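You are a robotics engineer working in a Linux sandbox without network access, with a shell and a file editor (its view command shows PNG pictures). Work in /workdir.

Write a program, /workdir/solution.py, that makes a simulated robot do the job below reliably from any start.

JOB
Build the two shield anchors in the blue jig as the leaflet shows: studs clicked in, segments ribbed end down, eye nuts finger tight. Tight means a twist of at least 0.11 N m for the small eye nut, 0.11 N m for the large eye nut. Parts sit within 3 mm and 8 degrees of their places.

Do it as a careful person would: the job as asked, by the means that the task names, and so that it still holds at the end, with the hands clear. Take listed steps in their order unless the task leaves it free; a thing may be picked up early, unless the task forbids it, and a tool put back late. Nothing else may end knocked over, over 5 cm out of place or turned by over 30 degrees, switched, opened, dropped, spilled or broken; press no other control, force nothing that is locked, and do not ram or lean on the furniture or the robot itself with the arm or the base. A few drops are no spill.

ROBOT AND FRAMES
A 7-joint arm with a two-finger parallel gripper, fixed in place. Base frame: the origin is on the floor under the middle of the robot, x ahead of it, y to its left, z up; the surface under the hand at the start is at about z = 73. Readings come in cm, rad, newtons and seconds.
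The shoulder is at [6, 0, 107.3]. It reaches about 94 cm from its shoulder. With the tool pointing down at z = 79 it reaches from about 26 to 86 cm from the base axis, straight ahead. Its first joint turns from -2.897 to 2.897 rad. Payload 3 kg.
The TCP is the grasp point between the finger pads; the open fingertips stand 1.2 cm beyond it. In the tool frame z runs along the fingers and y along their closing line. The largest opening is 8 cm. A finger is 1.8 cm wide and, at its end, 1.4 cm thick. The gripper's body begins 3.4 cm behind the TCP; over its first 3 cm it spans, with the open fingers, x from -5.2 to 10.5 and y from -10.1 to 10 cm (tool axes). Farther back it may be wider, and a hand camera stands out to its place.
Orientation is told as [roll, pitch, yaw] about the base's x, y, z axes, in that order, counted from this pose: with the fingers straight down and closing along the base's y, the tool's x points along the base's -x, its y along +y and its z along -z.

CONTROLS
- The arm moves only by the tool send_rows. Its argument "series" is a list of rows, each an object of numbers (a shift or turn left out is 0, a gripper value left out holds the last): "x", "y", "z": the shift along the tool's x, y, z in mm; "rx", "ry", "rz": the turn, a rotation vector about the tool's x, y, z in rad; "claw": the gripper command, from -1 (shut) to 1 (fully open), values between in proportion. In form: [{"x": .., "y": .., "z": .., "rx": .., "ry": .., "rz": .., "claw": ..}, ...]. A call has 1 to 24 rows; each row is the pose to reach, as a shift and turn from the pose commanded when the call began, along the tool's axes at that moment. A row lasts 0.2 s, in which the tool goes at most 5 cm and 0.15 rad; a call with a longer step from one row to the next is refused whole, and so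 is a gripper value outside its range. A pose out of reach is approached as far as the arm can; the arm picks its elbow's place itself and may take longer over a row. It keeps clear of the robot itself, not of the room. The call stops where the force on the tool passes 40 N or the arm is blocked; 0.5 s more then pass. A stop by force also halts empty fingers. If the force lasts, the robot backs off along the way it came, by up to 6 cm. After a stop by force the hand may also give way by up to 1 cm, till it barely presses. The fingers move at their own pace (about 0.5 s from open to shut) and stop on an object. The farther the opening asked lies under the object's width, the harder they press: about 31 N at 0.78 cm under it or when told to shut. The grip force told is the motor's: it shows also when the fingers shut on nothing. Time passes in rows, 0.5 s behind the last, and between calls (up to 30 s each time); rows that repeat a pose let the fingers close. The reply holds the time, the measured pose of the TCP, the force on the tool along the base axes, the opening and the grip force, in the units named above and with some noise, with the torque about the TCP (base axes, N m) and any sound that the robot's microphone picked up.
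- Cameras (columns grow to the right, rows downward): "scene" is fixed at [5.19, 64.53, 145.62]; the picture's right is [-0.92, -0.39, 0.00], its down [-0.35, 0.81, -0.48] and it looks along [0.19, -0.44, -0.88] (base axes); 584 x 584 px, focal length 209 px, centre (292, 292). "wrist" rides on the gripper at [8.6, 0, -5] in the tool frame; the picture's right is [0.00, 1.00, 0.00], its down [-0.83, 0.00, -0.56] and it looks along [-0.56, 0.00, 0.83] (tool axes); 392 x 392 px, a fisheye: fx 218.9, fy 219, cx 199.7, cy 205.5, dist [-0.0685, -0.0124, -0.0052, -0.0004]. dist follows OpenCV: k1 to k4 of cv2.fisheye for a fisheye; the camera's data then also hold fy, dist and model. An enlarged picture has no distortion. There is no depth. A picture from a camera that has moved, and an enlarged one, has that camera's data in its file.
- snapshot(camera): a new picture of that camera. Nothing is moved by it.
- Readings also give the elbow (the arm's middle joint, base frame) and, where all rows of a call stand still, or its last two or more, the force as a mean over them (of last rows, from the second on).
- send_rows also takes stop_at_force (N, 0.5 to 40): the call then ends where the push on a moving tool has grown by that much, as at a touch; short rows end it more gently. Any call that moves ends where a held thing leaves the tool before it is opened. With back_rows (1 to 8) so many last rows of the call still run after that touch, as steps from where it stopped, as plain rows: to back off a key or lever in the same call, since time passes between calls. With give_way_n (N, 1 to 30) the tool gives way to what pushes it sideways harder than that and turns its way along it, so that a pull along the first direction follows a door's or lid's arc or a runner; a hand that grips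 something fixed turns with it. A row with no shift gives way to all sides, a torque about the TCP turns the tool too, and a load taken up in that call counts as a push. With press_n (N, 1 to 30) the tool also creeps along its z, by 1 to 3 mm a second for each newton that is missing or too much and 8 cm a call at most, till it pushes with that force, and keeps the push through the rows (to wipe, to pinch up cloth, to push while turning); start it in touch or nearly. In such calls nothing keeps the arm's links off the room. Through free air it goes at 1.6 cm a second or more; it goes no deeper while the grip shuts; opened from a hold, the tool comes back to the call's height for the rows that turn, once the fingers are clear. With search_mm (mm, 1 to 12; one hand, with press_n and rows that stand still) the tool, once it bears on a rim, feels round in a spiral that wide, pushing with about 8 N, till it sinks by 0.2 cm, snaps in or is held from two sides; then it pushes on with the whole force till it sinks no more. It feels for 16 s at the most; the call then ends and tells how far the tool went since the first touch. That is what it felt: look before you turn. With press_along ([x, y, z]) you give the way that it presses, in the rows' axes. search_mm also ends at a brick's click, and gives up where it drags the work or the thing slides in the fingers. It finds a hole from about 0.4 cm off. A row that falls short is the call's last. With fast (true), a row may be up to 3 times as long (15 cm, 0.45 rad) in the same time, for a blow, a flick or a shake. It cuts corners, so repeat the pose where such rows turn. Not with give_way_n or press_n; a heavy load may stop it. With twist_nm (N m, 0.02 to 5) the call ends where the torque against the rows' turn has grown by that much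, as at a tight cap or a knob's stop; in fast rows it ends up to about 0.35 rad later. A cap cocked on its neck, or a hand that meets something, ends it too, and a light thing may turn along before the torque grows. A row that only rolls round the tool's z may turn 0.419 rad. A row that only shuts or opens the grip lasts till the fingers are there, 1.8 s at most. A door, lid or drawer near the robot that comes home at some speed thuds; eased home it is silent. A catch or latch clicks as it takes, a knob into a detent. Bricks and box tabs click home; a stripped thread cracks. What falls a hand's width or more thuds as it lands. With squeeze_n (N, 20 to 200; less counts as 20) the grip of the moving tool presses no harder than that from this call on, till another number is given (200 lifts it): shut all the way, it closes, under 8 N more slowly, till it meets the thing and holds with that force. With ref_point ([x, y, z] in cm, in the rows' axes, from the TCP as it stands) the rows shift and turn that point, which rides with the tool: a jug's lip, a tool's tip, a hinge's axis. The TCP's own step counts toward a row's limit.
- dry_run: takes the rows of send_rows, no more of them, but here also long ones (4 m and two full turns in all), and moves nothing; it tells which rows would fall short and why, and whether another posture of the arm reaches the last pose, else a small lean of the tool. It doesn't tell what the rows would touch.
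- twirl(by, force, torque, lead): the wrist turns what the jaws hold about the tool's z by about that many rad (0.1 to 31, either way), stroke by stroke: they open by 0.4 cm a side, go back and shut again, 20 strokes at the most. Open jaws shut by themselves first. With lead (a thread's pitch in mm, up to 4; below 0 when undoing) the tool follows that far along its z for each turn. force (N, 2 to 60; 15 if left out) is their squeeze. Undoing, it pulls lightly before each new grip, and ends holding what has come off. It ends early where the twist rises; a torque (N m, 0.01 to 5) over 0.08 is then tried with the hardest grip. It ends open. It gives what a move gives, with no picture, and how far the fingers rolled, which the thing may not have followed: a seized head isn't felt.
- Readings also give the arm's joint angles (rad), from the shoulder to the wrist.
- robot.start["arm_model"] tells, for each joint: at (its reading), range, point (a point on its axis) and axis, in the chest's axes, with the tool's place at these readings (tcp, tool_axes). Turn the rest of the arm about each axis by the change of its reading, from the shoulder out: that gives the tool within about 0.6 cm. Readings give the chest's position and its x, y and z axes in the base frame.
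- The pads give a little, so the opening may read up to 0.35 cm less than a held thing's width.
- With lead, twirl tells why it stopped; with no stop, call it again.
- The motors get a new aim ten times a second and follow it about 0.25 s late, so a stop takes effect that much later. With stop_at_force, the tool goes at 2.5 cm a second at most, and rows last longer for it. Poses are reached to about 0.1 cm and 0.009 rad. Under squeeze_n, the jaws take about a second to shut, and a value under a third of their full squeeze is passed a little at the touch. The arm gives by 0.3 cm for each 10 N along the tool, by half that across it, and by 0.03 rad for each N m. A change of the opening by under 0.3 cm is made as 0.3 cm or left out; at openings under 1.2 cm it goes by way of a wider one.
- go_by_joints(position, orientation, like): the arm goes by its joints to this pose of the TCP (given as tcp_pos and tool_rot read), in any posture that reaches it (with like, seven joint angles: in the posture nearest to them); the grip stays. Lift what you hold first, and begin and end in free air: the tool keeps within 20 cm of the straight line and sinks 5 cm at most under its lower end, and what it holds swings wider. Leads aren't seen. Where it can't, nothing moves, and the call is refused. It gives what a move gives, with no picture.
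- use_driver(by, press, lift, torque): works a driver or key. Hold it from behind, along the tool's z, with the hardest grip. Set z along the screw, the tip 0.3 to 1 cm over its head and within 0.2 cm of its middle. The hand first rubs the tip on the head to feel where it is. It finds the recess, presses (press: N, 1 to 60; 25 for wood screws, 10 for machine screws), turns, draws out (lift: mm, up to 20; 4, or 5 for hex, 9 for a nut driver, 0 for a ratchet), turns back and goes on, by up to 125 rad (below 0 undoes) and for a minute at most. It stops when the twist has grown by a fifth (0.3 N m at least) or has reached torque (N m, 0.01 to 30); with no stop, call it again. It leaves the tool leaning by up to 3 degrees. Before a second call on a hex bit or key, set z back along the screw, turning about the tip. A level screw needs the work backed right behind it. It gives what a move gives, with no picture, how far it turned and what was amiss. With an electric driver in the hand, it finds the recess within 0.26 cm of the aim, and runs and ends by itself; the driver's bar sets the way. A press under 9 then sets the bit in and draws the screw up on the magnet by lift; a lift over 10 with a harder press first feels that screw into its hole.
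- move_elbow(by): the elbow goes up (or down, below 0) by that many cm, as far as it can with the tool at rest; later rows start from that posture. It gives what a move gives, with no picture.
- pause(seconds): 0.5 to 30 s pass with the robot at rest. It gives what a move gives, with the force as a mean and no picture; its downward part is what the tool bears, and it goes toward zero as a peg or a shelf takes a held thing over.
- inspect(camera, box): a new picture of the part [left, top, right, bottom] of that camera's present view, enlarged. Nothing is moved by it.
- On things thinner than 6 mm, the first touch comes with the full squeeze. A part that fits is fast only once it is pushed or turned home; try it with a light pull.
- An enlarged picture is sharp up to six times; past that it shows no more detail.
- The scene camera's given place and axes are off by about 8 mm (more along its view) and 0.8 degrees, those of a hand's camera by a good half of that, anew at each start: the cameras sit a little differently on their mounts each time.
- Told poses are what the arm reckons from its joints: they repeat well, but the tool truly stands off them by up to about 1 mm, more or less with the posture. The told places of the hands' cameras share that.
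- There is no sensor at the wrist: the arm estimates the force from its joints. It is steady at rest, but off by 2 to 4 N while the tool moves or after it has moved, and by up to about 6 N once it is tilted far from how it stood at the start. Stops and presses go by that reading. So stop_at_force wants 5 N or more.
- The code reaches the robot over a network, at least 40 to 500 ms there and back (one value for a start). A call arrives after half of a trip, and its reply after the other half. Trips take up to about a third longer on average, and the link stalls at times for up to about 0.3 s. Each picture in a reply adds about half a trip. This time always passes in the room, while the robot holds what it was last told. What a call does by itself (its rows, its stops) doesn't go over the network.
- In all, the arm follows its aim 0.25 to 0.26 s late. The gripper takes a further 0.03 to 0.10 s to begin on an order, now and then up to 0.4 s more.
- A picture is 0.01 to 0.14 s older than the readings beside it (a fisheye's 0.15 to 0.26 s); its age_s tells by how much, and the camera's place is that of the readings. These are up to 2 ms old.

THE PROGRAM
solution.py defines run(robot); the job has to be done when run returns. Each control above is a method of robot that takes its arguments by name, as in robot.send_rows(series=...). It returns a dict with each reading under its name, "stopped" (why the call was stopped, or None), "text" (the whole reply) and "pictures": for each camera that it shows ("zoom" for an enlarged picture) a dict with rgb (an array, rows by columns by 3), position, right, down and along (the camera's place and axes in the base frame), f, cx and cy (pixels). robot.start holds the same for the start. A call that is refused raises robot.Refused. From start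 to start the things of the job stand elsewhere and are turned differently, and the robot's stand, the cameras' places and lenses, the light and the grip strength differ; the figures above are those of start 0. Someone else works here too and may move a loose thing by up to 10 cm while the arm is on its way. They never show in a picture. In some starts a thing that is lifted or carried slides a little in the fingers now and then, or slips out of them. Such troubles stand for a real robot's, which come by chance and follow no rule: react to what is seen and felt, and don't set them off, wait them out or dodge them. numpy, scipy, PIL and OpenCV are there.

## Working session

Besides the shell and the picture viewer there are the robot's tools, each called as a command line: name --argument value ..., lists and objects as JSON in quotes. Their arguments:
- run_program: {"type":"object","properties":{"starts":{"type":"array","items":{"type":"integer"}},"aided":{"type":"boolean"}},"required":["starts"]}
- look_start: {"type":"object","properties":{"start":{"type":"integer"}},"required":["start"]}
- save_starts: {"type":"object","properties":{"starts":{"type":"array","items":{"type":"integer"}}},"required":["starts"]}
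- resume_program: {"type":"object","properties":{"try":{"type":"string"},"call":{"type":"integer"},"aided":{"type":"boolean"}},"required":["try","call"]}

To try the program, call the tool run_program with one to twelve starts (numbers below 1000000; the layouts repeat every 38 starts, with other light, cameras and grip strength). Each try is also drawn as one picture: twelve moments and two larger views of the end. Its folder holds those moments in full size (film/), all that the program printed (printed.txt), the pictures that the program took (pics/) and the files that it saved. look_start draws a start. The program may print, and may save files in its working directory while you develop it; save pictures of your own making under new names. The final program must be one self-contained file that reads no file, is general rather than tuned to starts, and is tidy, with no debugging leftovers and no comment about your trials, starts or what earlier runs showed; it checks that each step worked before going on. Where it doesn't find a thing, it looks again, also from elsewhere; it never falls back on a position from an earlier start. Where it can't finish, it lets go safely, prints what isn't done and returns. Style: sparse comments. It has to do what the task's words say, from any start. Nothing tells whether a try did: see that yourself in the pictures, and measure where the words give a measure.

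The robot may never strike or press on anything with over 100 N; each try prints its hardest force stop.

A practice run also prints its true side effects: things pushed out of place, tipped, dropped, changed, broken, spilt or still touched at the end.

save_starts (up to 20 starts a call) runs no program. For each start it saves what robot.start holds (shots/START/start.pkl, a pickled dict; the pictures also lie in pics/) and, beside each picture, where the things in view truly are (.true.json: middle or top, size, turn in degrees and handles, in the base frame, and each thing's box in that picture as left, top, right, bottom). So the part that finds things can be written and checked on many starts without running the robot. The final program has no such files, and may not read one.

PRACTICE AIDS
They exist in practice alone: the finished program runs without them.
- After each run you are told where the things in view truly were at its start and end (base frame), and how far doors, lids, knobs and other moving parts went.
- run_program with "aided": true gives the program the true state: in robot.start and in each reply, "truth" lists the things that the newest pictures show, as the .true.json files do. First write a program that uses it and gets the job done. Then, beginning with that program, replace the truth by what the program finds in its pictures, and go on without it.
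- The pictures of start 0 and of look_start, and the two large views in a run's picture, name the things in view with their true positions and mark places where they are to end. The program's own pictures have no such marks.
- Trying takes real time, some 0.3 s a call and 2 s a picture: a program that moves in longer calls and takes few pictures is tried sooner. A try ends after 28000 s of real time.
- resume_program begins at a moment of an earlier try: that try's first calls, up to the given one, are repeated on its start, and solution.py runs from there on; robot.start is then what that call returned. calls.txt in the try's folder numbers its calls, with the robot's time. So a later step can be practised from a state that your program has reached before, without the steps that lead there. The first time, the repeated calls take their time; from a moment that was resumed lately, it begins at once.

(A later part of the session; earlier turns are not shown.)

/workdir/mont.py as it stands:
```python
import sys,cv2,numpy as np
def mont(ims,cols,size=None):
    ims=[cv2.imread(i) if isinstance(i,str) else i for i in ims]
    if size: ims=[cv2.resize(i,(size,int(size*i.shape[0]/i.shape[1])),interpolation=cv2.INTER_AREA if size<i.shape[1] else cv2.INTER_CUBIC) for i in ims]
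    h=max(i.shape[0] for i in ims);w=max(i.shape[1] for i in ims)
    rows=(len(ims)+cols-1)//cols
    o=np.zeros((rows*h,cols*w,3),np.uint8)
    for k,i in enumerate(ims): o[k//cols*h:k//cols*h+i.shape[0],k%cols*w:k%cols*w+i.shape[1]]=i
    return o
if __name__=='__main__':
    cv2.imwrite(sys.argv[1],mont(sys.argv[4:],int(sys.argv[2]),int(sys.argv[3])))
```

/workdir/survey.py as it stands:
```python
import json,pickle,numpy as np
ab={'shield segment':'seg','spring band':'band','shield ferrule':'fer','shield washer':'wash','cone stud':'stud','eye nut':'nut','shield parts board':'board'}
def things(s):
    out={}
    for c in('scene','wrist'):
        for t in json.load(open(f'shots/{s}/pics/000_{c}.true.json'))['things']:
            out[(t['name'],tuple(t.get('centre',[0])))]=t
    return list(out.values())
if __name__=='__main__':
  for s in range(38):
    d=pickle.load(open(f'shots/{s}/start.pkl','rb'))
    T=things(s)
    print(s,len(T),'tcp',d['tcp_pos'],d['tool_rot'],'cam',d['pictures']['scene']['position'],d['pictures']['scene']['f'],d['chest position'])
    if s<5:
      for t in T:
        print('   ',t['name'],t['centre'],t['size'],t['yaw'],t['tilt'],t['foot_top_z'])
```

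View /workdir/tmp/a.png

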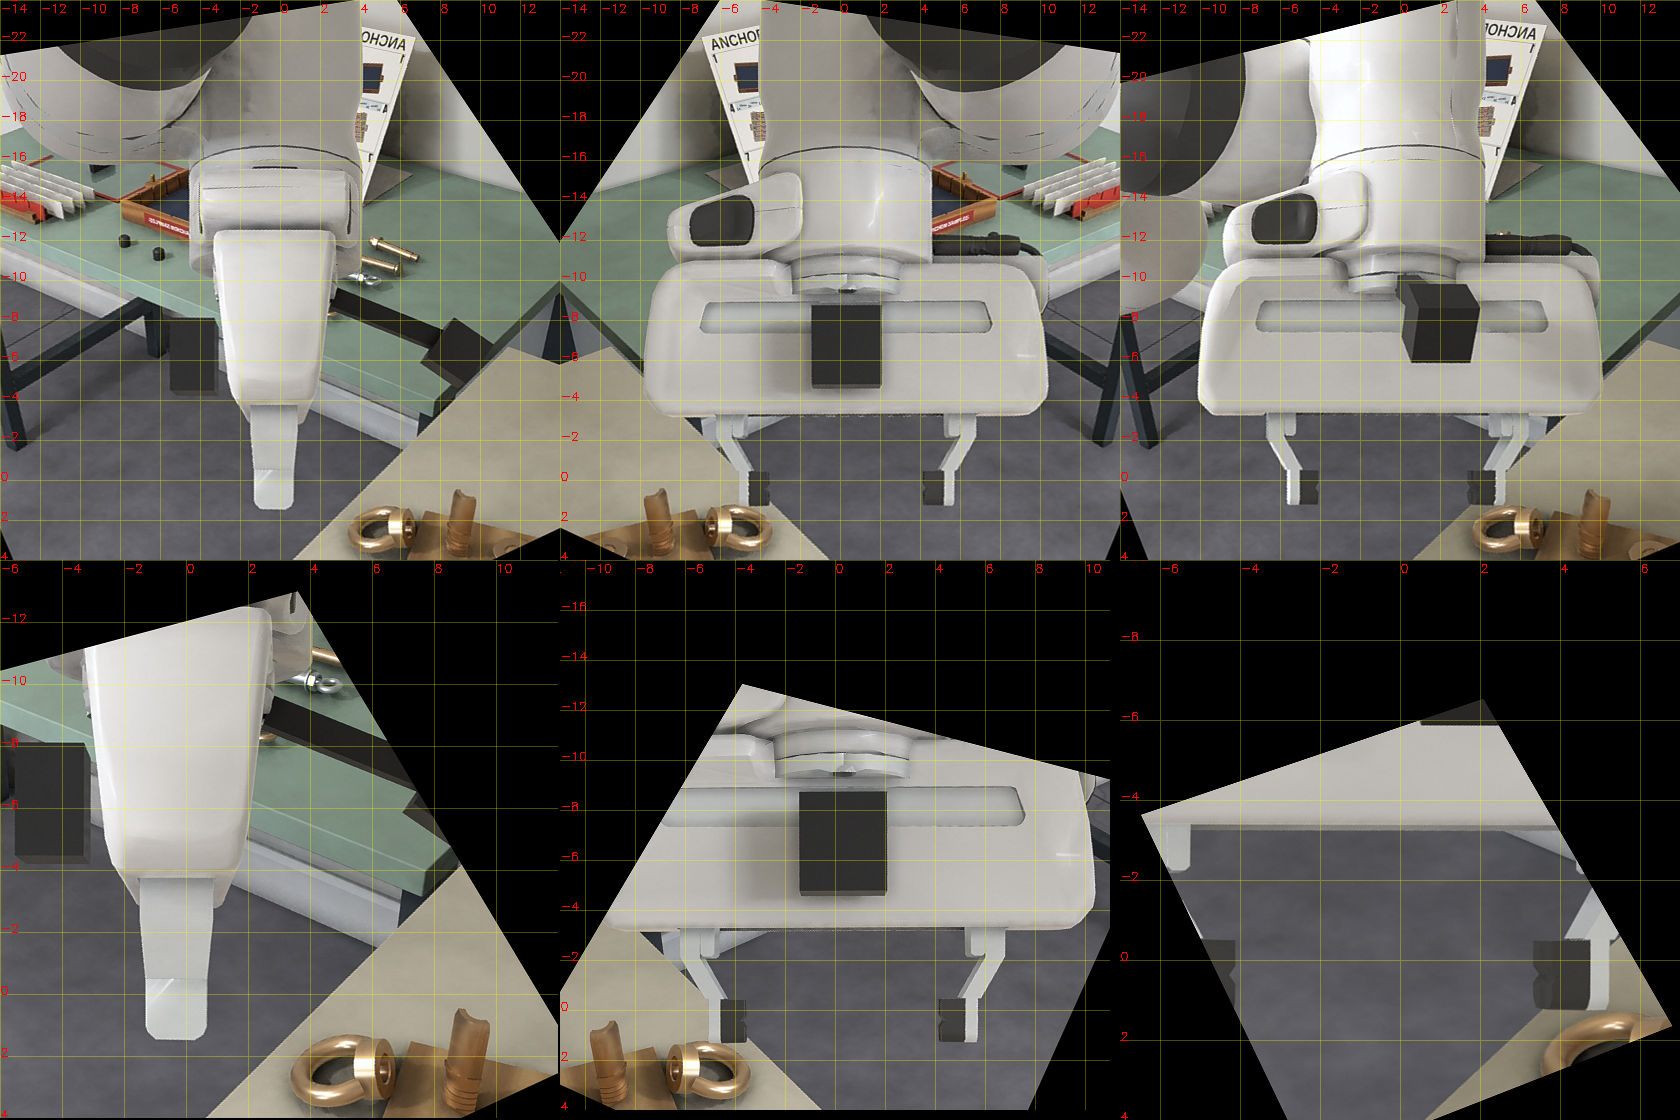

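View /workdir/tmp/b.png

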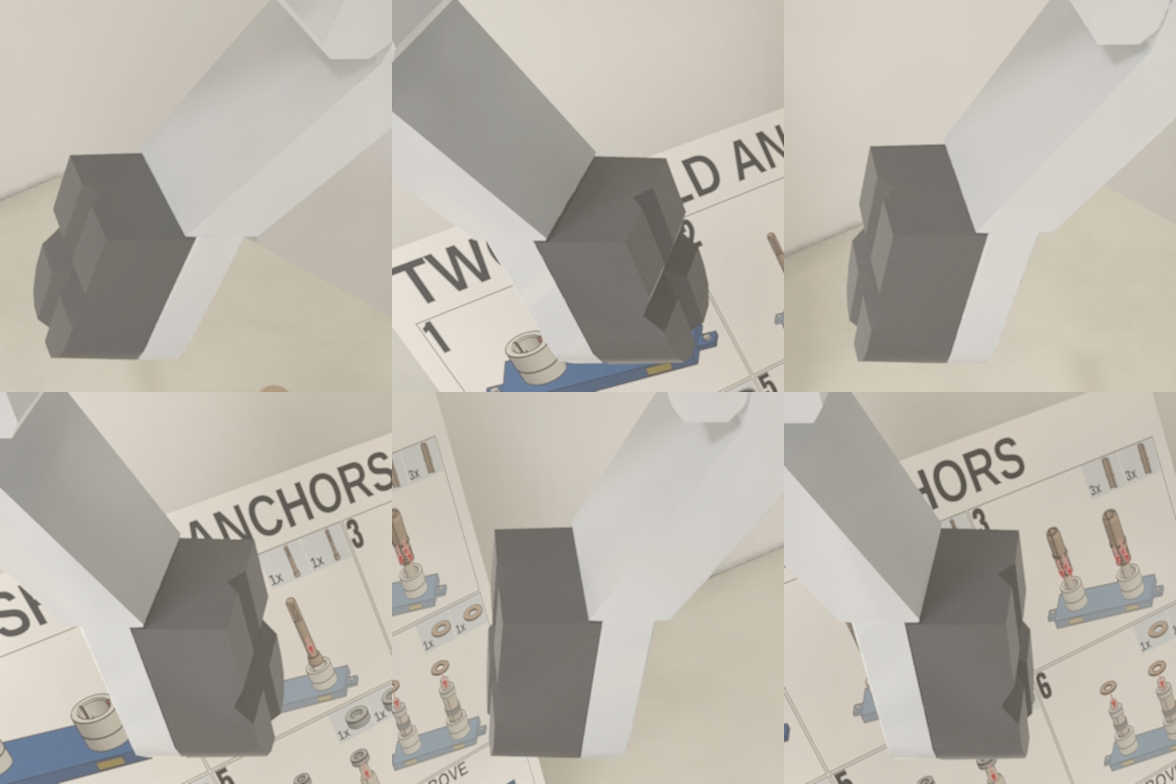

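```bash
cd /workdir
cat > src/a_geom.py <<'E'
"""Builds two shield anchors in the blue jig. Lengths are in cm, angles in rad."""
import cv2
import numpy as np
from scipy import ndimage
from scipy.optimize import least_squares
from scipy.spatial.transform import Rotation

DEG = np.pi / 180
EX, EY, EZ = np.eye(3)


# ---------------------------------------------------------------- poses

def rot(vector):
    return cv2.Rodrigues(np.asarray(vector, float))[0]


def rotvec(matrix):
    return Rotation.from_matrix(matrix).as_rotvec()


def norm(v):
    return np.linalg.norm(v, axis=-1)


def unit(v):
    return v / np.maximum(norm(v), 1e-9)[..., None]


def heading(angle):
    return np.stack([np.cos(angle), np.sin(angle), np.zeros_like(angle)], -1)


def wrap(angle):
    return (angle + np.pi) % (2 * np.pi) - np.pi


def angle_between(a, b):
    return np.arccos(np.clip(unit(a) @ unit(b), -1, 1))


def turn_onto(a, b):
    axis = np.cross(a, b)
    if norm(axis) < 1e-6:
        axis = np.cross(a, EX if abs(a[0]) < 0.9 else EY)
    return rot(unit(axis) * angle_between(a, b))


class Pose:
    def __init__(self, p=(0, 0, 0), R=None):
        self.p = np.array(p, float)
        self.R = np.eye(3) if R is None else R

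    def __matmul__(self, other):
        return Pose(self.p + self.R @ other.p, self.R @ other.R)

    def __call__(self, points):
        return np.asarray(points) @ self.R.T + self.p

    def local(self, points):
        return (np.asarray(points) - self.p) @ self.R

    def inv(self):
        return Pose(-self.R.T @ self.p, self.R.T)

    def shifted(self, by):
        return Pose(self.p + by, self.R)

    def turned(self, R, about=None):
        about = self.p if about is None else about
        return Pose(about + R @ (self.p - about), R @ self.R)

    def toward(self, other, part):
        return Pose(self.p + part * (other.p - self.p),
                    self.R @ rot(part * rotvec(self.R.T @ other.R)))

    @property
    def z(self):
        return self.R[:, 2]


# ---------------------------------------------------------------- solids
# Each solid gives its signed distance and its edges (points, tangents) as seen from an eye.

def line_samples(a, b, step):
    a, b = np.asarray(a, float), np.asarray(b, float)
    n = max(1, int(round(norm(b - a) / step)))
    return a + np.outer((np.arange(n) + 0.5) / n, b - a), np.tile(unit(b - a), (n, 1))


def join(pieces):
    return tuple(np.concatenate(column) for column in zip(*pieces))


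class Lathe:
    """An anticlockwise (radius, height, crease) profile swept about z by +-half from +x."""
    CELL = 0.02

    def __init__(self, profile, half=np.pi, at=(0, 0, 0), step=0.25):
        self.profile = np.array(profile, float)
        self.half, self.at, self.step = half, np.array(at, float), step
        corners = self.profile[:, :2]
        self.sides = list(zip(corners, np.roll(corners, -1, 0)))
        pieces = []
        for r, z, crease in self.profile:
            if crease:
                n = int(max(8, 2 * half * r / step * crease))
                a = ((np.arange(n) + 0.5) / n * 2 - 1) * half
                pieces.append((r * heading(a) + z * EZ, heading(a + np.pi / 2)))
        if half < np.pi:
            for a, b in self.sides:
                if norm(b - a) > 0.25:
                    pieces += [self.meridian(a, b, s * half) for s in (-1, 1)]
        self.creases = join(pieces)
        self.low = corners[:, 1].min() - 1
        size = (corners.max(0) - [0, self.low] + 1) / self.CELL
        mask = np.zeros((int(size[1]), int(size[0])), np.uint8)
        cv2.fillPoly(mask, [np.round((corners - [0, self.low]) / self.CELL).astype(np.int32)], 1)
        edt = ndimage.distance_transform_edt
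        self.field = ((edt(1 - mask) - np.maximum(edt(mask) - 1, 0)) * self.CELL).astype('f4')

    def meridian(self, a, b, angle):
        u = heading(angle)
        step = self.step * (1.5 if norm(b - a) > 1.5 else 0.6)
        return line_samples(a[0] * u + a[1] * EZ, b[0] * u + b[1] * EZ, step)

    def edges(self, eye):
        eye = eye - self.at
        pieces = [self.creases]
        rho, phi = np.hypot(*eye[:2]) + 1e-6, np.arctan2(eye[1], eye[0])
        for a, b in self.sides:
            if b[1] - a[1] > 0.25:
                c = (a[0] + (b[0] - a[0]) / (b[1] - a[1]) * (eye[2] - a[1])) / rho
                if abs(c) < 1:
                    angles = wrap(phi + np.arccos(c) * np.array([-1, 1]))
                    pieces += [self.meridian(a, b, x) for x in angles if abs(x) <= self.half]
        points, tangents = join(pieces)
        return points + self.at, tangents

    def distance(self, points):
        x, y, z = (points[..., k] - self.at[k] for k in range(3))
        r = np.sqrt(x * x + y * y)
        rows, cols = self.field.shape
        i = np.clip((z - self.low) / self.CELL + 0.5, 0, rows - 1).astype(int)
        j = np.minimum(r / self.CELL + 0.5, cols - 1).astype(int)
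        d = self.field[i, j]
        if self.half < np.pi:
            d = np.maximum(d, np.abs(y) * np.cos(self.half) - x * np.sin(self.half))
        return d

    def surface(self, step):
        points = []
        for a, b in self.sides:
            for r, z in np.linspace(a, b, int(norm(b - a) / step) + 1, endpoint=False):
                angles = np.linspace(-self.half, self.half, int(2 * self.half * r / step) + 2)
                points.append(r * heading(angles) + z * EZ + self.at)
        return np.concatenate(points)


class Hoop:
    """A torus in the xz plane that reaches +-half from its top."""

    def __init__(self, radius, tube, height, half):
        self.radius, self.tube, self.height, self.half = radius, tube, height, half

    def spine(self, step):
        a = np.linspace(-self.half, self.half, int(2 * self.half * self.radius / step) + 2)
        out = np.stack([np.sin(a), 0 * a, np.cos(a)], -1)
        return self.radius * out + self.height * EZ, out

    def edges(self, eye):
        centres, out = self.spine(0.3)
        along = np.cross(EY, out)
        v = eye - centres
        v -= along * np.sum(v * along, -1, keepdims=True)
        a = np.minimum(self.tube / norm(v), 1)[:, None]
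        side = np.sqrt(1 - a * a) * np.cross(along, unit(v))
        normals = np.concatenate([a * unit(v) + side, a * unit(v) - side])
        points = np.tile(centres, (2, 1)) + self.tube * normals
        return points, unit(np.cross(normals, eye - points))

    def distance(self, points):
        x, y, z = points[..., 0], points[..., 1], points[..., 2] - self.height
        d = np.sqrt((np.sqrt(x * x + z * z) - self.radius) ** 2 + y * y) - self.tube
        return np.maximum(d, np.abs(x) * np.cos(self.half) - z * np.sin(self.half))

    def surface(self, step):
        centres, out = self.spine(step)
        return np.concatenate([centres + self.tube * (np.cos(a) * out + np.sin(a) * EY)
                               for a in np.arange(8) * np.pi / 4])


class Box:
    def __init__(self, low, high, step=0.6):
        self.low, self.high = np.array(low, float), np.array(high, float)
        pieces = []
        for corner in np.ndindex(2, 2, 2):
            a = np.where(corner, self.high, self.low)
            pieces += [line_samples(a, np.where(np.arange(3) == k, self.high, a), step)
                       for k in range(3) if not corner[k]]
        self.creases = join(pieces)

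    def edges(self, eye):
        return self.creases

    def distance(self, points):
        d = np.maximum(self.low - points, points - self.high)
        return np.maximum(np.maximum(d[..., 0], d[..., 1]), d[..., 2])

    def surface(self, step):
        axes = [np.linspace(a, b, int((b - a) / step) + 2) for a, b in zip(self.low, self.high)]
        points = np.stack(np.meshgrid(*axes), -1).reshape(-1, 3)
        return points[self.distance(points) > -1e-6]


class Shape:
    def __init__(self, kind, solids, **dims):
        self.kind, self.solids = kind, solids
        self.__dict__.update(dims)
        points = np.concatenate([s.surface(0.5) for s in solids])
        self.points = points[np.unique(np.round(points / 0.3), axis=0, return_index=True)[1]]
        self.middle = (points.min(0) + points.max(0)) / 2
        self.reach = norm(points - self.middle).max()

    def distance(self, points):
        return np.minimum.reduce([s.distance(points) for s in self.solids])

    def hides(self, points, eye, margin=-0.012):
        """Which points are hidden from the eye by this shape (all in its own frame)."""
        rays = unit(eye - points)
        nearest = np.sum((self.middle - points) * rays, -1)
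        chord = (self.reach + 0.5) ** 2 - norm(self.middle - points) ** 2 + nearest ** 2
        half = np.sqrt(np.maximum(chord, 0))
        first = np.maximum(nearest - half, 0.05)
        last = np.minimum(nearest + half, norm(eye - points))
        hit = np.flatnonzero(last > first)
        steps = np.linspace(0, 1, 40) ** np.where(first[hit] > 0.05, 1, 2)[:, None]
        t = first[hit, None] + steps * (last - first)[hit, None]
        hidden = np.zeros(len(points), bool)
        if len(hit):
            hidden[hit] = self.distance(points[hit, None] + t[..., None] * rays[hit, None]).min(1) < margin
        return hidden

    def edges(self, eye):
        points, tangents = join([s.edges(eye) for s in self.solids])
        seen = ~self.hides(points, eye)
        return points[seen], tangents[seen]


class Body:
    def __init__(self, shape, pose, score=0.0):
        self.shape, self.pose, self.score = shape, pose, score

    @property
    def middle(self):
        return self.pose(self.shape.middle)

    @property
    def points(self):
        return self.pose(self.shape.points)

    def hides(self, points, eye, margin):
        return self.shape.hides(self.pose.local(points), self.pose.local(eye), margin)
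E
cat > meas.py <<'E'
exec(open('src/a_geom.py').read())
import pickle
from mont import mont
np.set_printoptions(precision=3,suppress=True,linewidth=200)
def cam(v,h):
    M=np.array([v['right'],v['down'],v['along']]).T; u,_,w=np.linalg.svd(M)
    return Pose(v['position'],u@w)@Pose(h[:3],rot(h[3:6]))
def proj(v,h,P):
    X=cam(v,h).local(P); return X[...,:2]/X[...,2:]*v['f']+[v['cx']-.5,v['cy']-.5]
def rect(v,h,o,e1,e2,lim,sc,grid=1,gamma=1):
    a,b=np.meshgrid(np.arange(lim[0],lim[1],1/sc),np.arange(lim[3],lim[2],-1/sc))
    u=proj(v,h,np.array(o)+a[...,None]*e1+b[...,None]*e2).astype('f4')
    im=cv2.remap((255*(v['rgb'][...,::-1]/255)**gamma).astype('u1'),u,None,cv2.INTER_CUBIC)
    if grid:
      o=im.copy()
      for g in np.arange(-40,40,grid):
        x=int(round((g-lim[0])*sc));y=int(round((lim[3]-g)*sc))
        cv2.line(o,(x,0),(x,9999),(255,255,0));cv2.line(o,(0,y),(9999,y),(255,255,0))
      im=cv2.addWeighted(o,.25,im,.75,0)
      for g in np.arange(-40,40,grid):
        x=int(round((g-lim[0])*sc));y=int(round((lim[3]-g)*sc))
        cv2.putText(im,'%g'%g,(x,12),0,.4,(0,0,255));cv2.putText(im,'%g'%g,(0,y),0,.4,(0,0,255))
    return im
def match(v,h,P,T,k,sig=None):
    u=proj(v,h,P);t=unit(proj(v,h,P+T*.01)-u);n=t[:,::-1]*[1,-1]
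    if 'g' not in v: v['g']=cv2.GaussianBlur(v['rgb'].astype('f4'),(0,0),.7)
    s=np.arange(-k-1,k+1.1,.5)
    I=sum(cv2.remap(v['g'],(u[:,None]+n[:,None]*s[:,None]+t[:,None]*j).astype('f4'),None,cv2.INTER_CUBIC,borderMode=cv2.BORDER_REPLICATE) for j in(-2,0,2))/3
    g=norm(I[:,2:]-I[:,:-2]); s=s[1:-1]
    pk=(g[:,1:-1]>=g[:,2:])&(g[:,1:-1]>g[:,:-2]); sc=pk*g[:,1:-1]/(g[:,1:-1]+6)*np.exp(-.5*(s[1:-1]/(sig or k))**2)
    j=sc.argmax(1)+1;i=np.arange(len(j)); d=s[j]+.25*(g[i,j-1]-g[i,j+1])/(g[i,j-1]-2*g[i,j]+g[i,j+1]-1e-9)
    ok=(g[i,j]>2)&(u.min(1)>4)&(u.max(1)<388)&(sc.max(1)>0)
    return u+n*np.clip(d,-k,k)[:,None],n*ok[:,None]
def fit(model,x,views,ks,h=None,show=None):
    x=np.array(x,float); H=(lambda x:x[:6]) if h is None else (lambda x:h)
    for k in ks:
        ms=[]
        for v in views:
            P,T,vis=model(x,v,cam(v,H(x)).p,True); q,n=match(v,H(x),P,T,k); ms.append((q,n*vis[:,None]))
        def res(x): return np.concatenate([np.sum((proj(v,H(x),model(x,v,cam(v,H(x)).p,False)[0])-q)*n,1) for v,(q,n) in zip(views,ms)])
        x=least_squares(res,x,loss='cauchy',f_scale=max(.7,k/5),max_nfev=8,x_scale='jac').x
    r=res(x);print('median px',np.median(abs(r[r!=0])))
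    if show:
        ims=[]
        for v in views:
            P,T,vis=model(x,v,cam(v,H(x)).p,True); im=v['rgb'][...,::-1].copy()
            for u in np.round(proj(v,H(x),P[vis])).astype(int):
                if 0<=u.min() and u.max()<392: im[u[1],u[0]]=(0,255,0)
            ims.append(im)
        cv2.imwrite(show,mont(ims,4))
    return x
def circ(c,r,n=48,a0=0,half=np.pi):
    a=a0+((np.arange(n)+.5)/n*2-1)*half; return np.array(c)+r*heading(a),heading(a+np.pi/2)
V=pickle.load(open('runs/005_start0/views.pkl','rb'))
def tag(*t): return [v for v in V if v['tag'] in t]
E
python3 - <<'E'
from meas import *
for s in range(38):
    d=pickle.load(open(f'shots/{s}/start.pkl','rb')); w=d['pictures']['wrist']
    R=Rotation.from_euler('xyz',d['tool_rot']).as_matrix()@np.diag([-1,1,-1]); m=R.T@(w['position']-d['tcp_pos'])
    if norm(m-[8.6,.1,-5.03])>.1: print(s,m,R.T@w['along'])
h=np.zeros(6)
ims=[rect(v,h,[29.9,49,78.3],EX,EY,(-4,4,-4,4),40) for v in tag('cupS')[:5]]+[rect(v,h,[42.8,48.8,78.3],EX,EY,(-4,4,-4,4),40) for v in tag('cupL')[:5]]
b=[rect(v,h,[36,49,74.5],EX,EY,(-16,16,-8,8),25,2) for v in tag('jig')[:2]]
cv2.imwrite('tmp/a.png',np.vstack([mont(ims,5),mont(b,2)]))
for v in tag('cupS','cupL','jig'): print(v['tag'],v['q'],v['position'])
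E
```

```text
8 [ 8.36   0.101 -4.647] [-0.564 -0.001  0.826]
cupS [1.236, 0.641, -0.07, 1.485, -0.087, 1.595, -0.202] [ 29.74  48.92 101.53]
cupS [1.148, 0.08, -0.059, 2.396, 0.012, 0.663, -0.314] [27.46 35.71 97.36]
cupS [1.148, 0.033, 0.059, 2.663, 1.363, 0.077, -1.536] [26.25 28.7  89.81]
cupS [1.26, 0.04, -0.051, 2.527, -0.258, 0.454, 0.913] [15.34 40.72 94.76]
cupS [1.019, 0.147, -0.059, 2.349, 0.316, 0.621, -1.564] [40.61 36.12 94.68]
cupS [1.368, 0.197, -0.042, 2.253, -0.831, 0.845, -1.018] [ 29.99  48.9  101.56]
cupS [-0.496, 1.686, 1.566, 2.241, -1.393, 1.107, -3.641] [ 29.63  52.25 101.51]
cupL [-0.492, 1.723, 1.578, 2.238, -1.412, 1.141, -3.646] [ 29.58  52.23 101.5 ]
cupL [-0.492, 1.723, 1.578, 2.238, -1.41, 1.141, -3.646] [ 29.58  52.23 101.51]
cupL [-0.49, 1.714, 1.581, 2.243, -1.415, 1.143, -3.639] [ 29.36  52.25 101.6 ]
cupL [-0.487, 1.714, 1.581, 2.238, -1.41, 1.147, -3.649] [ 29.31  52.31 101.6 ]
cupL [-0.394, 0.99, 1.319, 1.979, -0.939, 1.038, -0.929] [53.47 35.76 94.75]
cupL [0.037, 0.682, 1.203, 2.084, -1.417, 1.22, -0.979] [ 42.72  48.61 101.55]
cupL [-0.494, 1.724, 1.604, 2.026, -1.422, 1.14, -3.648] [ 42.52  52.47 101.58]
jig [-0.494, 1.721, 1.604, 2.03, -1.422, 1.138, -3.643] [ 42.39  52.55 101.57]
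jig [-0.496, 1.721, 1.602, 2.033, -1.424, 1.136, -3.641] [ 42.29  52.5  101.57]
jig [-0.494, 1.716, 1.602, 2.037, -1.426, 1.14, -3.646] [ 42.04  52.49 101.54]
jig [-0.492, 1.724, 1.609, 2.039, -1.433, 1.157, -3.646] [ 41.67  52.54 101.52]
jig [-0.536, 1.077, 1.475, 2.143, -1.059, 1.108, -0.799] [48.72 33.79 96.11]
```

View /workdir/tmp/a.png

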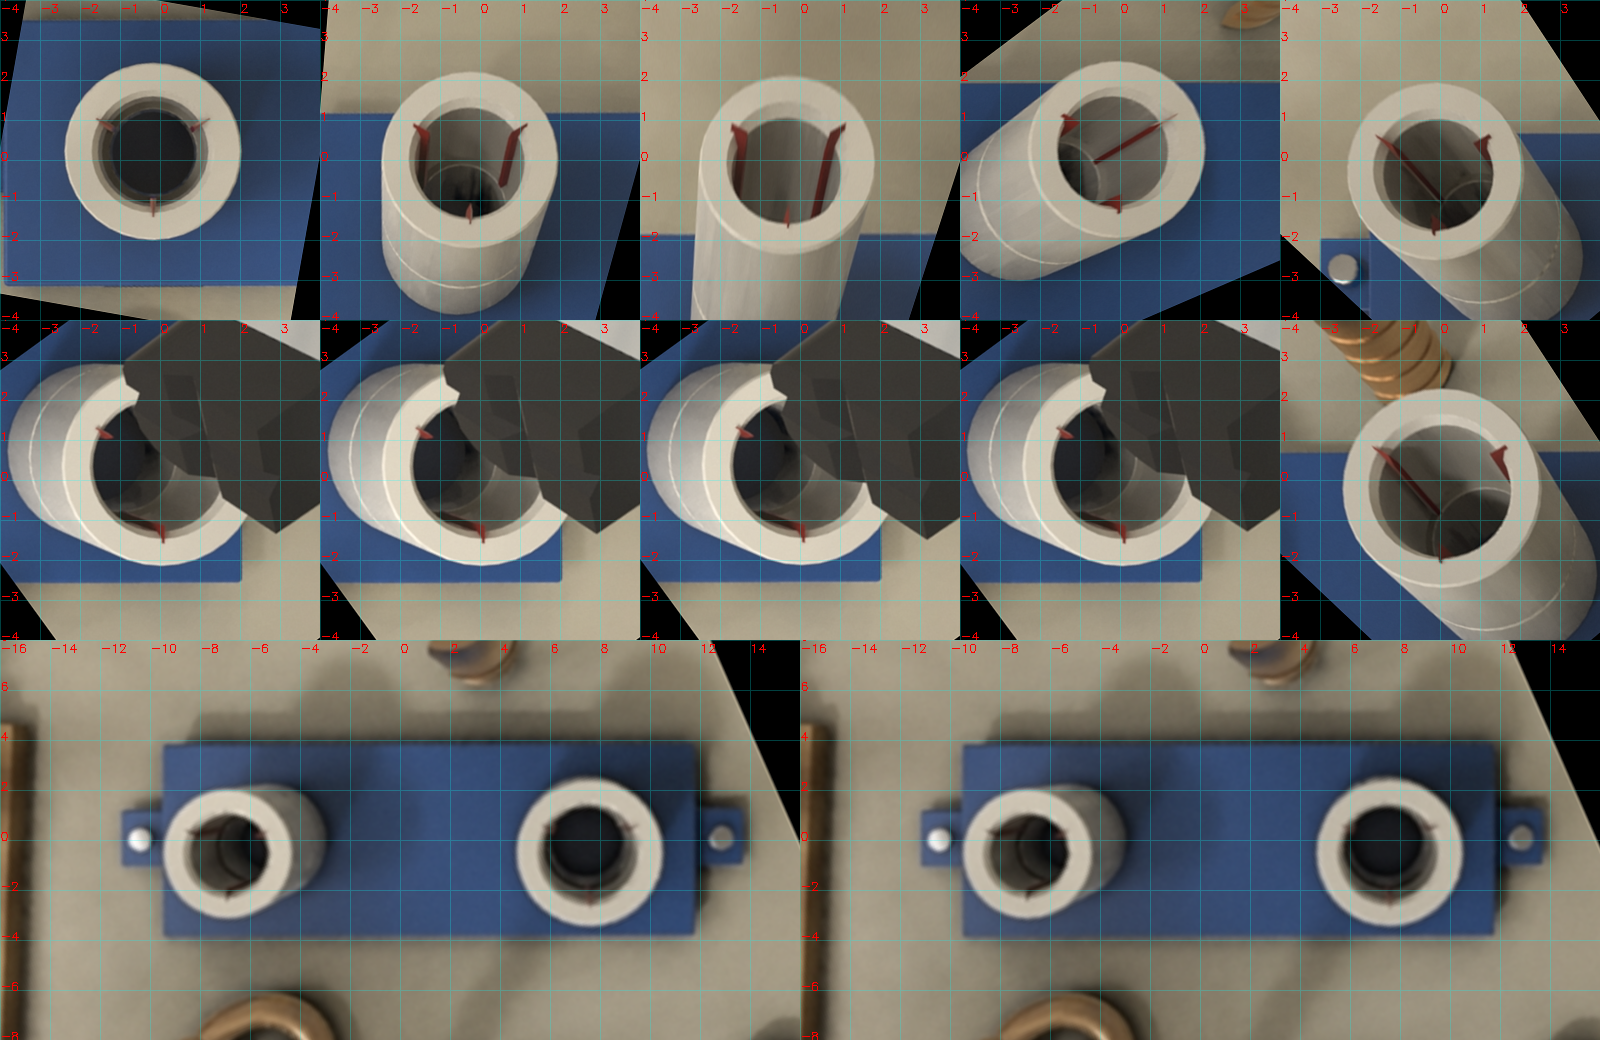

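```bash
cd /workdir; cat > src/c_kin.py <<'E'


# ---------------------------------------------------------------- arm kinematics

TOOL_DOWN = np.diag([-1.0, 1.0, -1.0])


def tool_axes(yaw, lean=0.0):
    """Fingers down, then leant by lean to point along the heading yaw; the camera trails."""
    return rot(yaw * EZ) @ rot(-lean * EY) @ TOOL_DOWN


class Kinematics:
    STRETCHED = 0.62

    def __init__(self, start):
        model = start["arm_model"]
        chest = Pose(start["chest position"], np.array(start["chest axes"]).T)
        self.at = np.array(model["at"])
        self.points = chest(model["point"])
        self.axes = unit(np.array(model["axis"]) @ chest.R.T)
        self.tool = chest @ Pose(model["tcp"], rot(rotvec(np.array(model["tool_axes"]).T)))
        self.low, self.high = (np.array(model["range"]) + [0.1, -0.1]).T
        self.low[3] = self.STRETCHED
        self.shoulder = self.points[0]
        self.cross = np.array([np.cross(np.eye(3), a) for a in self.axes])

    def bearing(self, point):
        return np.arctan2(point[1] - self.shoulder[1], point[0] - self.shoulder[0])

    def radius(self, point):
        return norm(point[..., :2] - self.shoulder[:2])

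    def forward(self, q):
        """Tool points, tool axes, joint points and joint axes for rows of joint angles."""
        d = (q - self.at)[..., None, None]
        turns = np.eye(3) + np.sin(d) * self.cross + (1 - np.cos(d)) * (self.cross @ self.cross)
        R, p = np.tile(np.eye(3), (len(q), 1, 1)), np.tile(self.shoulder, (len(q), 1))
        points, axes = [], []
        for k, link in enumerate(np.diff([*self.points, self.tool.p], axis=0)):
            points.append(p)
            axes.append(R @ self.axes[k])
            R = R @ turns[:, k]
            p = p + R @ link
        return p, R @ self.tool.R, np.stack(points, 1), np.stack(axes, 1)

    def solve(self, poses, seeds, relax=0.0, rounds=14):
        """Joint angles near the seeds that reach the poses, and which of them do."""
        goal_p, goal_R = np.array([x.p for x in poses]), np.array([x.R for x in poses])
        q = np.array(seeds, float)
        for k in range(rounds + 1):
            p, R, points, axes = self.forward(q)
            error = np.c_[(goal_p - p) / 30, rotvec(goal_R @ R.transpose(0, 2, 1))]
            if k == rounds or (not relax and norm(error).max() < 1e-3):
                return q, norm(error) < 3e-3
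            Jt = np.concatenate([np.cross(axes, p[:, None] - points) / 30, axes], -1)
            J = Jt.transpose(0, 2, 1)
            drift = -q * [0, 0, 1, 0, 0.1, 0, 0] * relax * (k < rounds - 6)
            rest = error[..., None] - J @ drift[..., None]
            step = drift + (Jt @ np.linalg.solve(J @ Jt + 2e-3 * np.eye(6), rest))[..., 0]
            step *= np.minimum(1, 0.6 / (np.abs(step).max(1, keepdims=True) + 1e-9))
            q = np.clip(q + step, self.low, self.high)

    def strain(self, q):
        room = np.minimum(q - self.low, self.high - q)
        return (q ** 2 @ [0, 0, 0.6, 0, 0.06, 0, 0] + 0.02 * (q[..., 6] + 0.8) ** 2
                + 4 * np.sum(np.maximum(0.3 - room, 0) ** 2, -1))

    def postures(self, poses):
        """The easiest elbow-up posture for each pose and its strain (inf if out of reach)."""
        wrists = [(0, 1.0, 0.6), (0, 1.0, -2.2), (1.7, 0.8, -2.0), (-1.7, 0.8, 0.9), (1.7, 0.8, 0.9),
                  (-1.7, 0.8, -2.0)]
        seeds = [(self.bearing(x.p), 0.5, 0, 1.8, *w) for x in poses for w in wrists]
        q, ok = self.solve([x for x in poses for _ in wrists], seeds, 0.4, 22)
        strain = np.where(ok & (np.abs(q[:, 2]) < 0.9), self.strain(q), np.inf).reshape(len(poses), -1)
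        return q.reshape(len(poses), -1, 7)[np.arange(len(poses)), strain.argmin(1)], strain.min(1)
E
cat > src/x1.py <<'E'
import pickle,time
CAM=Pose([8.6,.1,-5.03],np.array([[0,1,0],[-.8266,0,-.5629],[-.5629,0,.8266]]).T)
def pix(d,P,pose=None):
    pose=pose or Pose(d['position'],np.array([d['right'],d['down'],d['along']]).T)
    X=pose.local(P)
    if 'dist' in d:
        th=np.arctan2(norm(X[...,:2]),X[...,2]); th=np.minimum(th,1.4)
        u=unit(X[...,:2])*(th*(1+sum(k*th**(2*i+2) for i,k in enumerate(d['dist']))))[...,None]
    else: u=X[...,:2]/np.maximum(X[...,2:],1e-3)
    return u*d['f']+[d['cx']-.5,d['cy']-.5]
def coarse_jig(pics,kin):
    c=.5; xs=np.arange(-40,100,c); ys=np.arange(-90,90,c); X,Y=np.meshgrid(xs,ys); P=np.dstack([X,Y,0*X+74.5]); best=(-9,)
    for d in pics:
        im=cv2.remap(d['rgb'].astype('f4'),pix(d,P).astype('f4'),None,cv2.INTER_LINEAR)+4
        blue=np.clip((np.log(im[...,2]/im[...,0])-.25)*4,0,1).astype('f4')
        u,v=np.meshgrid(*[np.arange(-15,15.1,c)]*2)
        for yaw in np.arange(0,180,5)*DEG:
            a=abs(u*np.cos(yaw)+v*np.sin(yaw));b=abs(-u*np.sin(yaw)+v*np.cos(yaw))
            inn=(a<10.5)&(b<3.8); out=(a<13.5)&(b<6.8)&~inn
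            s=cv2.filter2D(blue,-1,inn/inn.sum()-out/out.sum())*(abs(kin.radius(P)-58)<28)
            i=np.unravel_index(s.argmax(),s.shape)
            if s[i]>best[0]: best=(s[i],P[i],yaw)
    s,p,yaw=best
    if np.sin(kin.bearing(p)-yaw)<0: yaw-=np.pi
    return Pose([*p[:2],73],rot(yaw*EZ)),s,yaw
def run(robot):
    t0=time.time()
    kin=Kinematics(robot.start); S={'st':robot.start}; out=[]; lens=robot.start['pictures']['wrist']
    def tool(): return Pose(S['st']['tcp_pos'],Rotation.from_euler('xyz',S['st']['tool_rot']).as_matrix()@TOOL_DOWN)
    def keep(tag,r):
        p=dict(list(r['pictures'].values())[0]); p['tag']=tag; t=tool(); p['tcp']=(t.p,t.R); p['q']=S['st']['joint angles']; p['w']=S['st']['gripper_width']; out.append(p); return p
    log=[]
    def go(poses):
        q,c=kin.postures(poses); k=np.argmin(c+.25*np.arange(len(c)))
        if not np.isfinite(c[k]): return False
        x=poses[k]; t1=S['st']['t']
        try: S['st']=robot.go_by_joints(position=x.p.tolist(),orientation=Rotation.from_matrix(x.R@TOOL_DOWN).as_euler('xyz').tolist(),like=q[k].tolist())
        except robot.Refused as e: print('refused',e); return False
        log.append((S['st']['t']-t1,tool().p-x.p,rotvec(tool().R@x.R.T),np.array(S['st']['joint angles'])-q[k],q[k],S['st']['stopped']))
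        return True
    def zoom(tag,P):
        u=pix(lens,np.array(P),tool()@CAM); lo=np.maximum(u.min(0),0);hi=np.minimum(u.max(0),392)
        try: p=keep(tag,robot.inspect(camera='wrist',box=[*map(float,lo),*map(float,hi)])); p['box']=(lo,hi); return p
        except robot.Refused as e: print('refused',e,lo,hi)
    def ball(c,r): return np.array(c)+r*np.r_[np.eye(3),-np.eye(3)]@(tool()@CAM).R.T
    def vp(tg,d,yaw,lean,off=0):
        R=tool_axes(yaw,lean); return Pose(tg-R@(CAM.p+CAM.R@rot(-off*EX)@EZ*d),R)
    J,s,yaw=coarse_jig(robot.start['pictures'].values(),kin)
    b=kin.bearing(J.p)
    go([vp(J([0,0,3]),36,b,l*DEG) for l in(-15,-5,5)])
    J,s2,yaw=coarse_jig([zoom('jig0',ball(J([0,0,2]),16))],kin)
    print('jig',J.p,round(yaw/DEG),round(s,2),round(s2,2))
    for w in (8,3):
        S['st']=robot.send_rows(series=[{'claw':w/4-1}])
        for sg in(-1,1): zoom('fing',ball(tool()([0,sg*(w/2+.5),0]),1.8))
    S['st']=robot.send_rows(series=[{'claw':1}])
    for dy,l,d,off in((0,-25,24,0),(0,15,26,-10),(70,-10,24,0),(-70,-10,24,0),(150,-25,26,0),(0,0,18,0)):
        if go([vp(J([0,0,5]),d,b+dy*DEG,(l+e)*DEG,off*DEG) for e in (0,10,20)]):
            for sg in(-1,1): zoom('cal',ball(J([sg*7.5,0,2.5]),5.5))
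    for vx in(-30,-10,10,30):
        c=J([vx,-8,42]); a=kin.bearing(c); c[:2]=kin.shoulder[:2]+heading(a)[:2]*np.clip(kin.radius(c),35,60)
        R=tool_axes(a,-10*DEG)
        if go([Pose(c-R@CAM.p,R)]):
            keep('fish',robot.snapshot(camera='wrist'))
            for tx in (-37.5,-12.5,12.5,37.5):
                if abs(tx-vx)<30:
                    for ty in(-14,14): zoom('survey',J([[tx+i*14,ty+j*15,2] for i,j in((1,0),(-1,0),(0,1),(0,-1))]))
    truth=robot.start['truth']
    if go([vp(J([0,25,15]),50,yaw+np.pi/2,25*DEG)]):
        zoom('leaf',ball(J([0,25,15]),28)); keep('fishleaf',robot.snapshot(camera='wrist'))
    r=robot.snapshot(camera='scene')
    for p in out: p['rgb']=cv2.imencode('.png',p['rgb'])[1]
    pickle.dump(dict(views=out,truth=truth,truth2=r['truth'],J=(J.p,J.R),log=log),open('data.pkl','wb'))
    print('real',round(time.time()-t0))
E
cat src/a_geom.py src/c_kin.py src/x1.py > solution.py; python3 - <<'E'
from solution import *
for s in range(38):
    d=pickle.load(open(f'shots/{s}/start.pkl','rb')); kin=Kinematics(d)
    r=[coarse_jig([p],kin) for p in d['pictures'].values()]
    print(s,[(J.p[:2].tolist(),round(float(sc),2),round(y/DEG)) for J,sc,y in r])
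t=time.time();print(kin.postures([Pose([40,40,90],tool_axes(a,.2)) for a in range(-3,4)]),time.time()-t)
E
df -h /workdir | tail -1; du -sh runs/005_start0
```

```text
0 [([35.0, 48.5], 0.55, 0), ([36.5, 48.5], 0.53, 0)]
1 [([51.0, 33.0], 0.42, -45), ([48.5, 34.0], 0.54, -45)]
2 [([57.0, 31.5], 0.54, -45), ([55.0, 34.0], 0.52, -45)]
3 [([55.0, 36.5], 0.53, -45), ([60.0, 29.0], 0.52, -45)]
4 [([50.5, 40.5], 0.57, -45), ([47.5, 42.5], 0.55, -45)]
5 [([48.0, 35.5], 0.53, -45), ([48.0, 34.0], 0.56, -45)]
6 [([50.0, 37.0], 0.52, -45), ([49.5, 40.0], 0.54, -45)]
7 [([48.5, 32.0], 0.52, -45), ([46.0, 36.0], 0.53, -45)]
8 [([32.0, 51.5], 0.51, -45), ([30.5, 50.5], 0.54, -45)]
9 [([43.5, 47.0], 0.54, -45), ([47.5, 40.0], 0.52, -45)]
10 [([61.0, 30.5], 0.49, -45), ([54.5, 33.5], 0.54, -45)]
11 [([41.5, 36.0], 0.44, -45), ([38.0, 38.5], 0.6, -45)]
12 [([36.5, 54.5], 0.57, -45), ([37.5, 51.0], 0.56, -45)]
13 [([52.0, -1.5], 0.55, -90), ([52.5, -8.5], 0.54, -90)]
14 [([45.5, 32.0], 0.55, -45), ([47.0, 30.0], 0.55, -45)]
15 [([44.5, 45.0], 0.57, -45), ([45.5, 45.0], 0.52, -45)]
16 [([48.5, 43.0], 0.57, -45), ([46.0, 44.0], 0.54, -45)]
17 [([45.5, 34.5], 0.51, -45), ([45.5, 36.5], 0.56, -45)]
18 [([52.0, 45.5], 0.54, -45), ([52.5, 43.0], 0.53, -45)]
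19 [([44.0, 38.0], 0.5, -45), ([41.0, 41.5], 0.55, -45)]
20 [([49.0, 50.5], 0.49, -50), ([46.0, 50.5], 0.54, -45)]
21 [([31.5, 51.0], 0.49, -45), ([32.0, 51.5], 0.53, -45)]
22 [([49.5, 33.0], 0.5, -45), ([46.5, 37.0], 0.53, -45)]
23 [([53.0, 26.5], 0.52, -45), ([52.5, 29.0], 0.57, -45)]
24 [([53.5, 25.0], 0.51, -50), ([50.5, 32.5], 0.53, -45)]
25 [([62.5, 36.0], 0.54, -45), ([63.0, 32.5], 0.52, -45)]
26 [([51.5, 39.0], 0.55, -45), ([48.5, 39.5], 0.53, -45)]
27 [([54.0, 37.0], 0.45, -45), ([47.5, 41.0], 0.52, -45)]
28 [([54.0, 36.5], 0.52, -45), ([48.5, 40.5], 0.54, -45)]
29 [([50.0, 31.5], 0.51, -45), ([49.0, 33.5], 0.57, -45)]
30 [([47.5, 24.0], 0.45, -45), ([48.0, 28.5], 0.57, -45)]
31 [([38.0, 53.5], 0.57, -45), ([39.5, 51.0], 0.56, -45)]
32 [([47.0, 42.5], 0.49, -45), ([44.0, 45.0], 0.53, -45)]
33 [([48.5, 30.5], 0.52, -45), ([50.0, 31.5], 0.55, -45)]
34 [([47.0, 45.0], 0.5, -45), ([43.0, 46.5], 0.52, -45)]
35 [([37.0, 45.5], 0.55, -45), ([39.5, 44.0], 0.52, -45)]
36 [([46.5, 38.0], 0.45, -45), ([45.0, 44.0], 0.53, -45)]
37 [([48.5, 28.5], 0.56, -45), ([50.0, 25.5], 0.52, -45)]
(array([[ 0.81194637,  0.25481336,  0.02285691,  2.18688926,  0.16059143,
         0.86100678, -2.56304781],
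       [ 0.86504913,  0.27070961,  0.01511294,  2.15487386, -0.07009731,
         0.91065028, -3.35452998],
       [ 1.0633546 ,  0.22480902, -0.15704711,  2.2556738 , -0.22757078,
         0.74386781,  1.97694   ],
       [ 0.89537034,  0.16770707, -0.01775929,  2.38994512, -0.3322067 ,
         0.47788859,  1.1658533 ],
       [ 0.880221  ,  0.15362759, -0.01139601,  2.44803415,  0.08236658,
         0.34268769, -0.205483  ],
       [ 0.8354511 ,  0.17900559,  0.00841254,  2.35629289,  0.350923  ,
         0.55251307, -1.45076973],
       [ 0.80309731,  0.23933875,  0.02487413,  2.21852729,  0.21996583,
         0.81013204, -2.33419901]]), array([0.06402759, 0.17656073,        inf, 0.0841025 , 0.00755399,
       0.0159013 , 0.05034966])) 0.009559154510498047
/dev/vda        252G  1.6G   80G   2% /
65M	runs/005_start0
```

```bash
cd /workdir; python3 - <<'E'
s=open('src/x1.py').read()
s=s.replace("best=(s[i],P[i],yaw)","best=(s[i],P[i],yaw,P[blue>.5])").replace("""    s,p,yaw=best
""","""    s,p,yaw,Q=best
    Q=Q[np.all(abs(Pose(p,rot(yaw*EZ)).local(Q))<[18,7,9],1)]
    c,wh,a=cv2.minAreaRect(Q[:,:2].astype('f4')); p=np.array([*c,73]); yaw=(a+90*(wh[0]<wh[1]))*DEG
""")
open('src/x1.py','w').write(s)
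E
cat src/a_geom.py src/c_kin.py src/x1.py > solution.py
```

```text
(no output)
```

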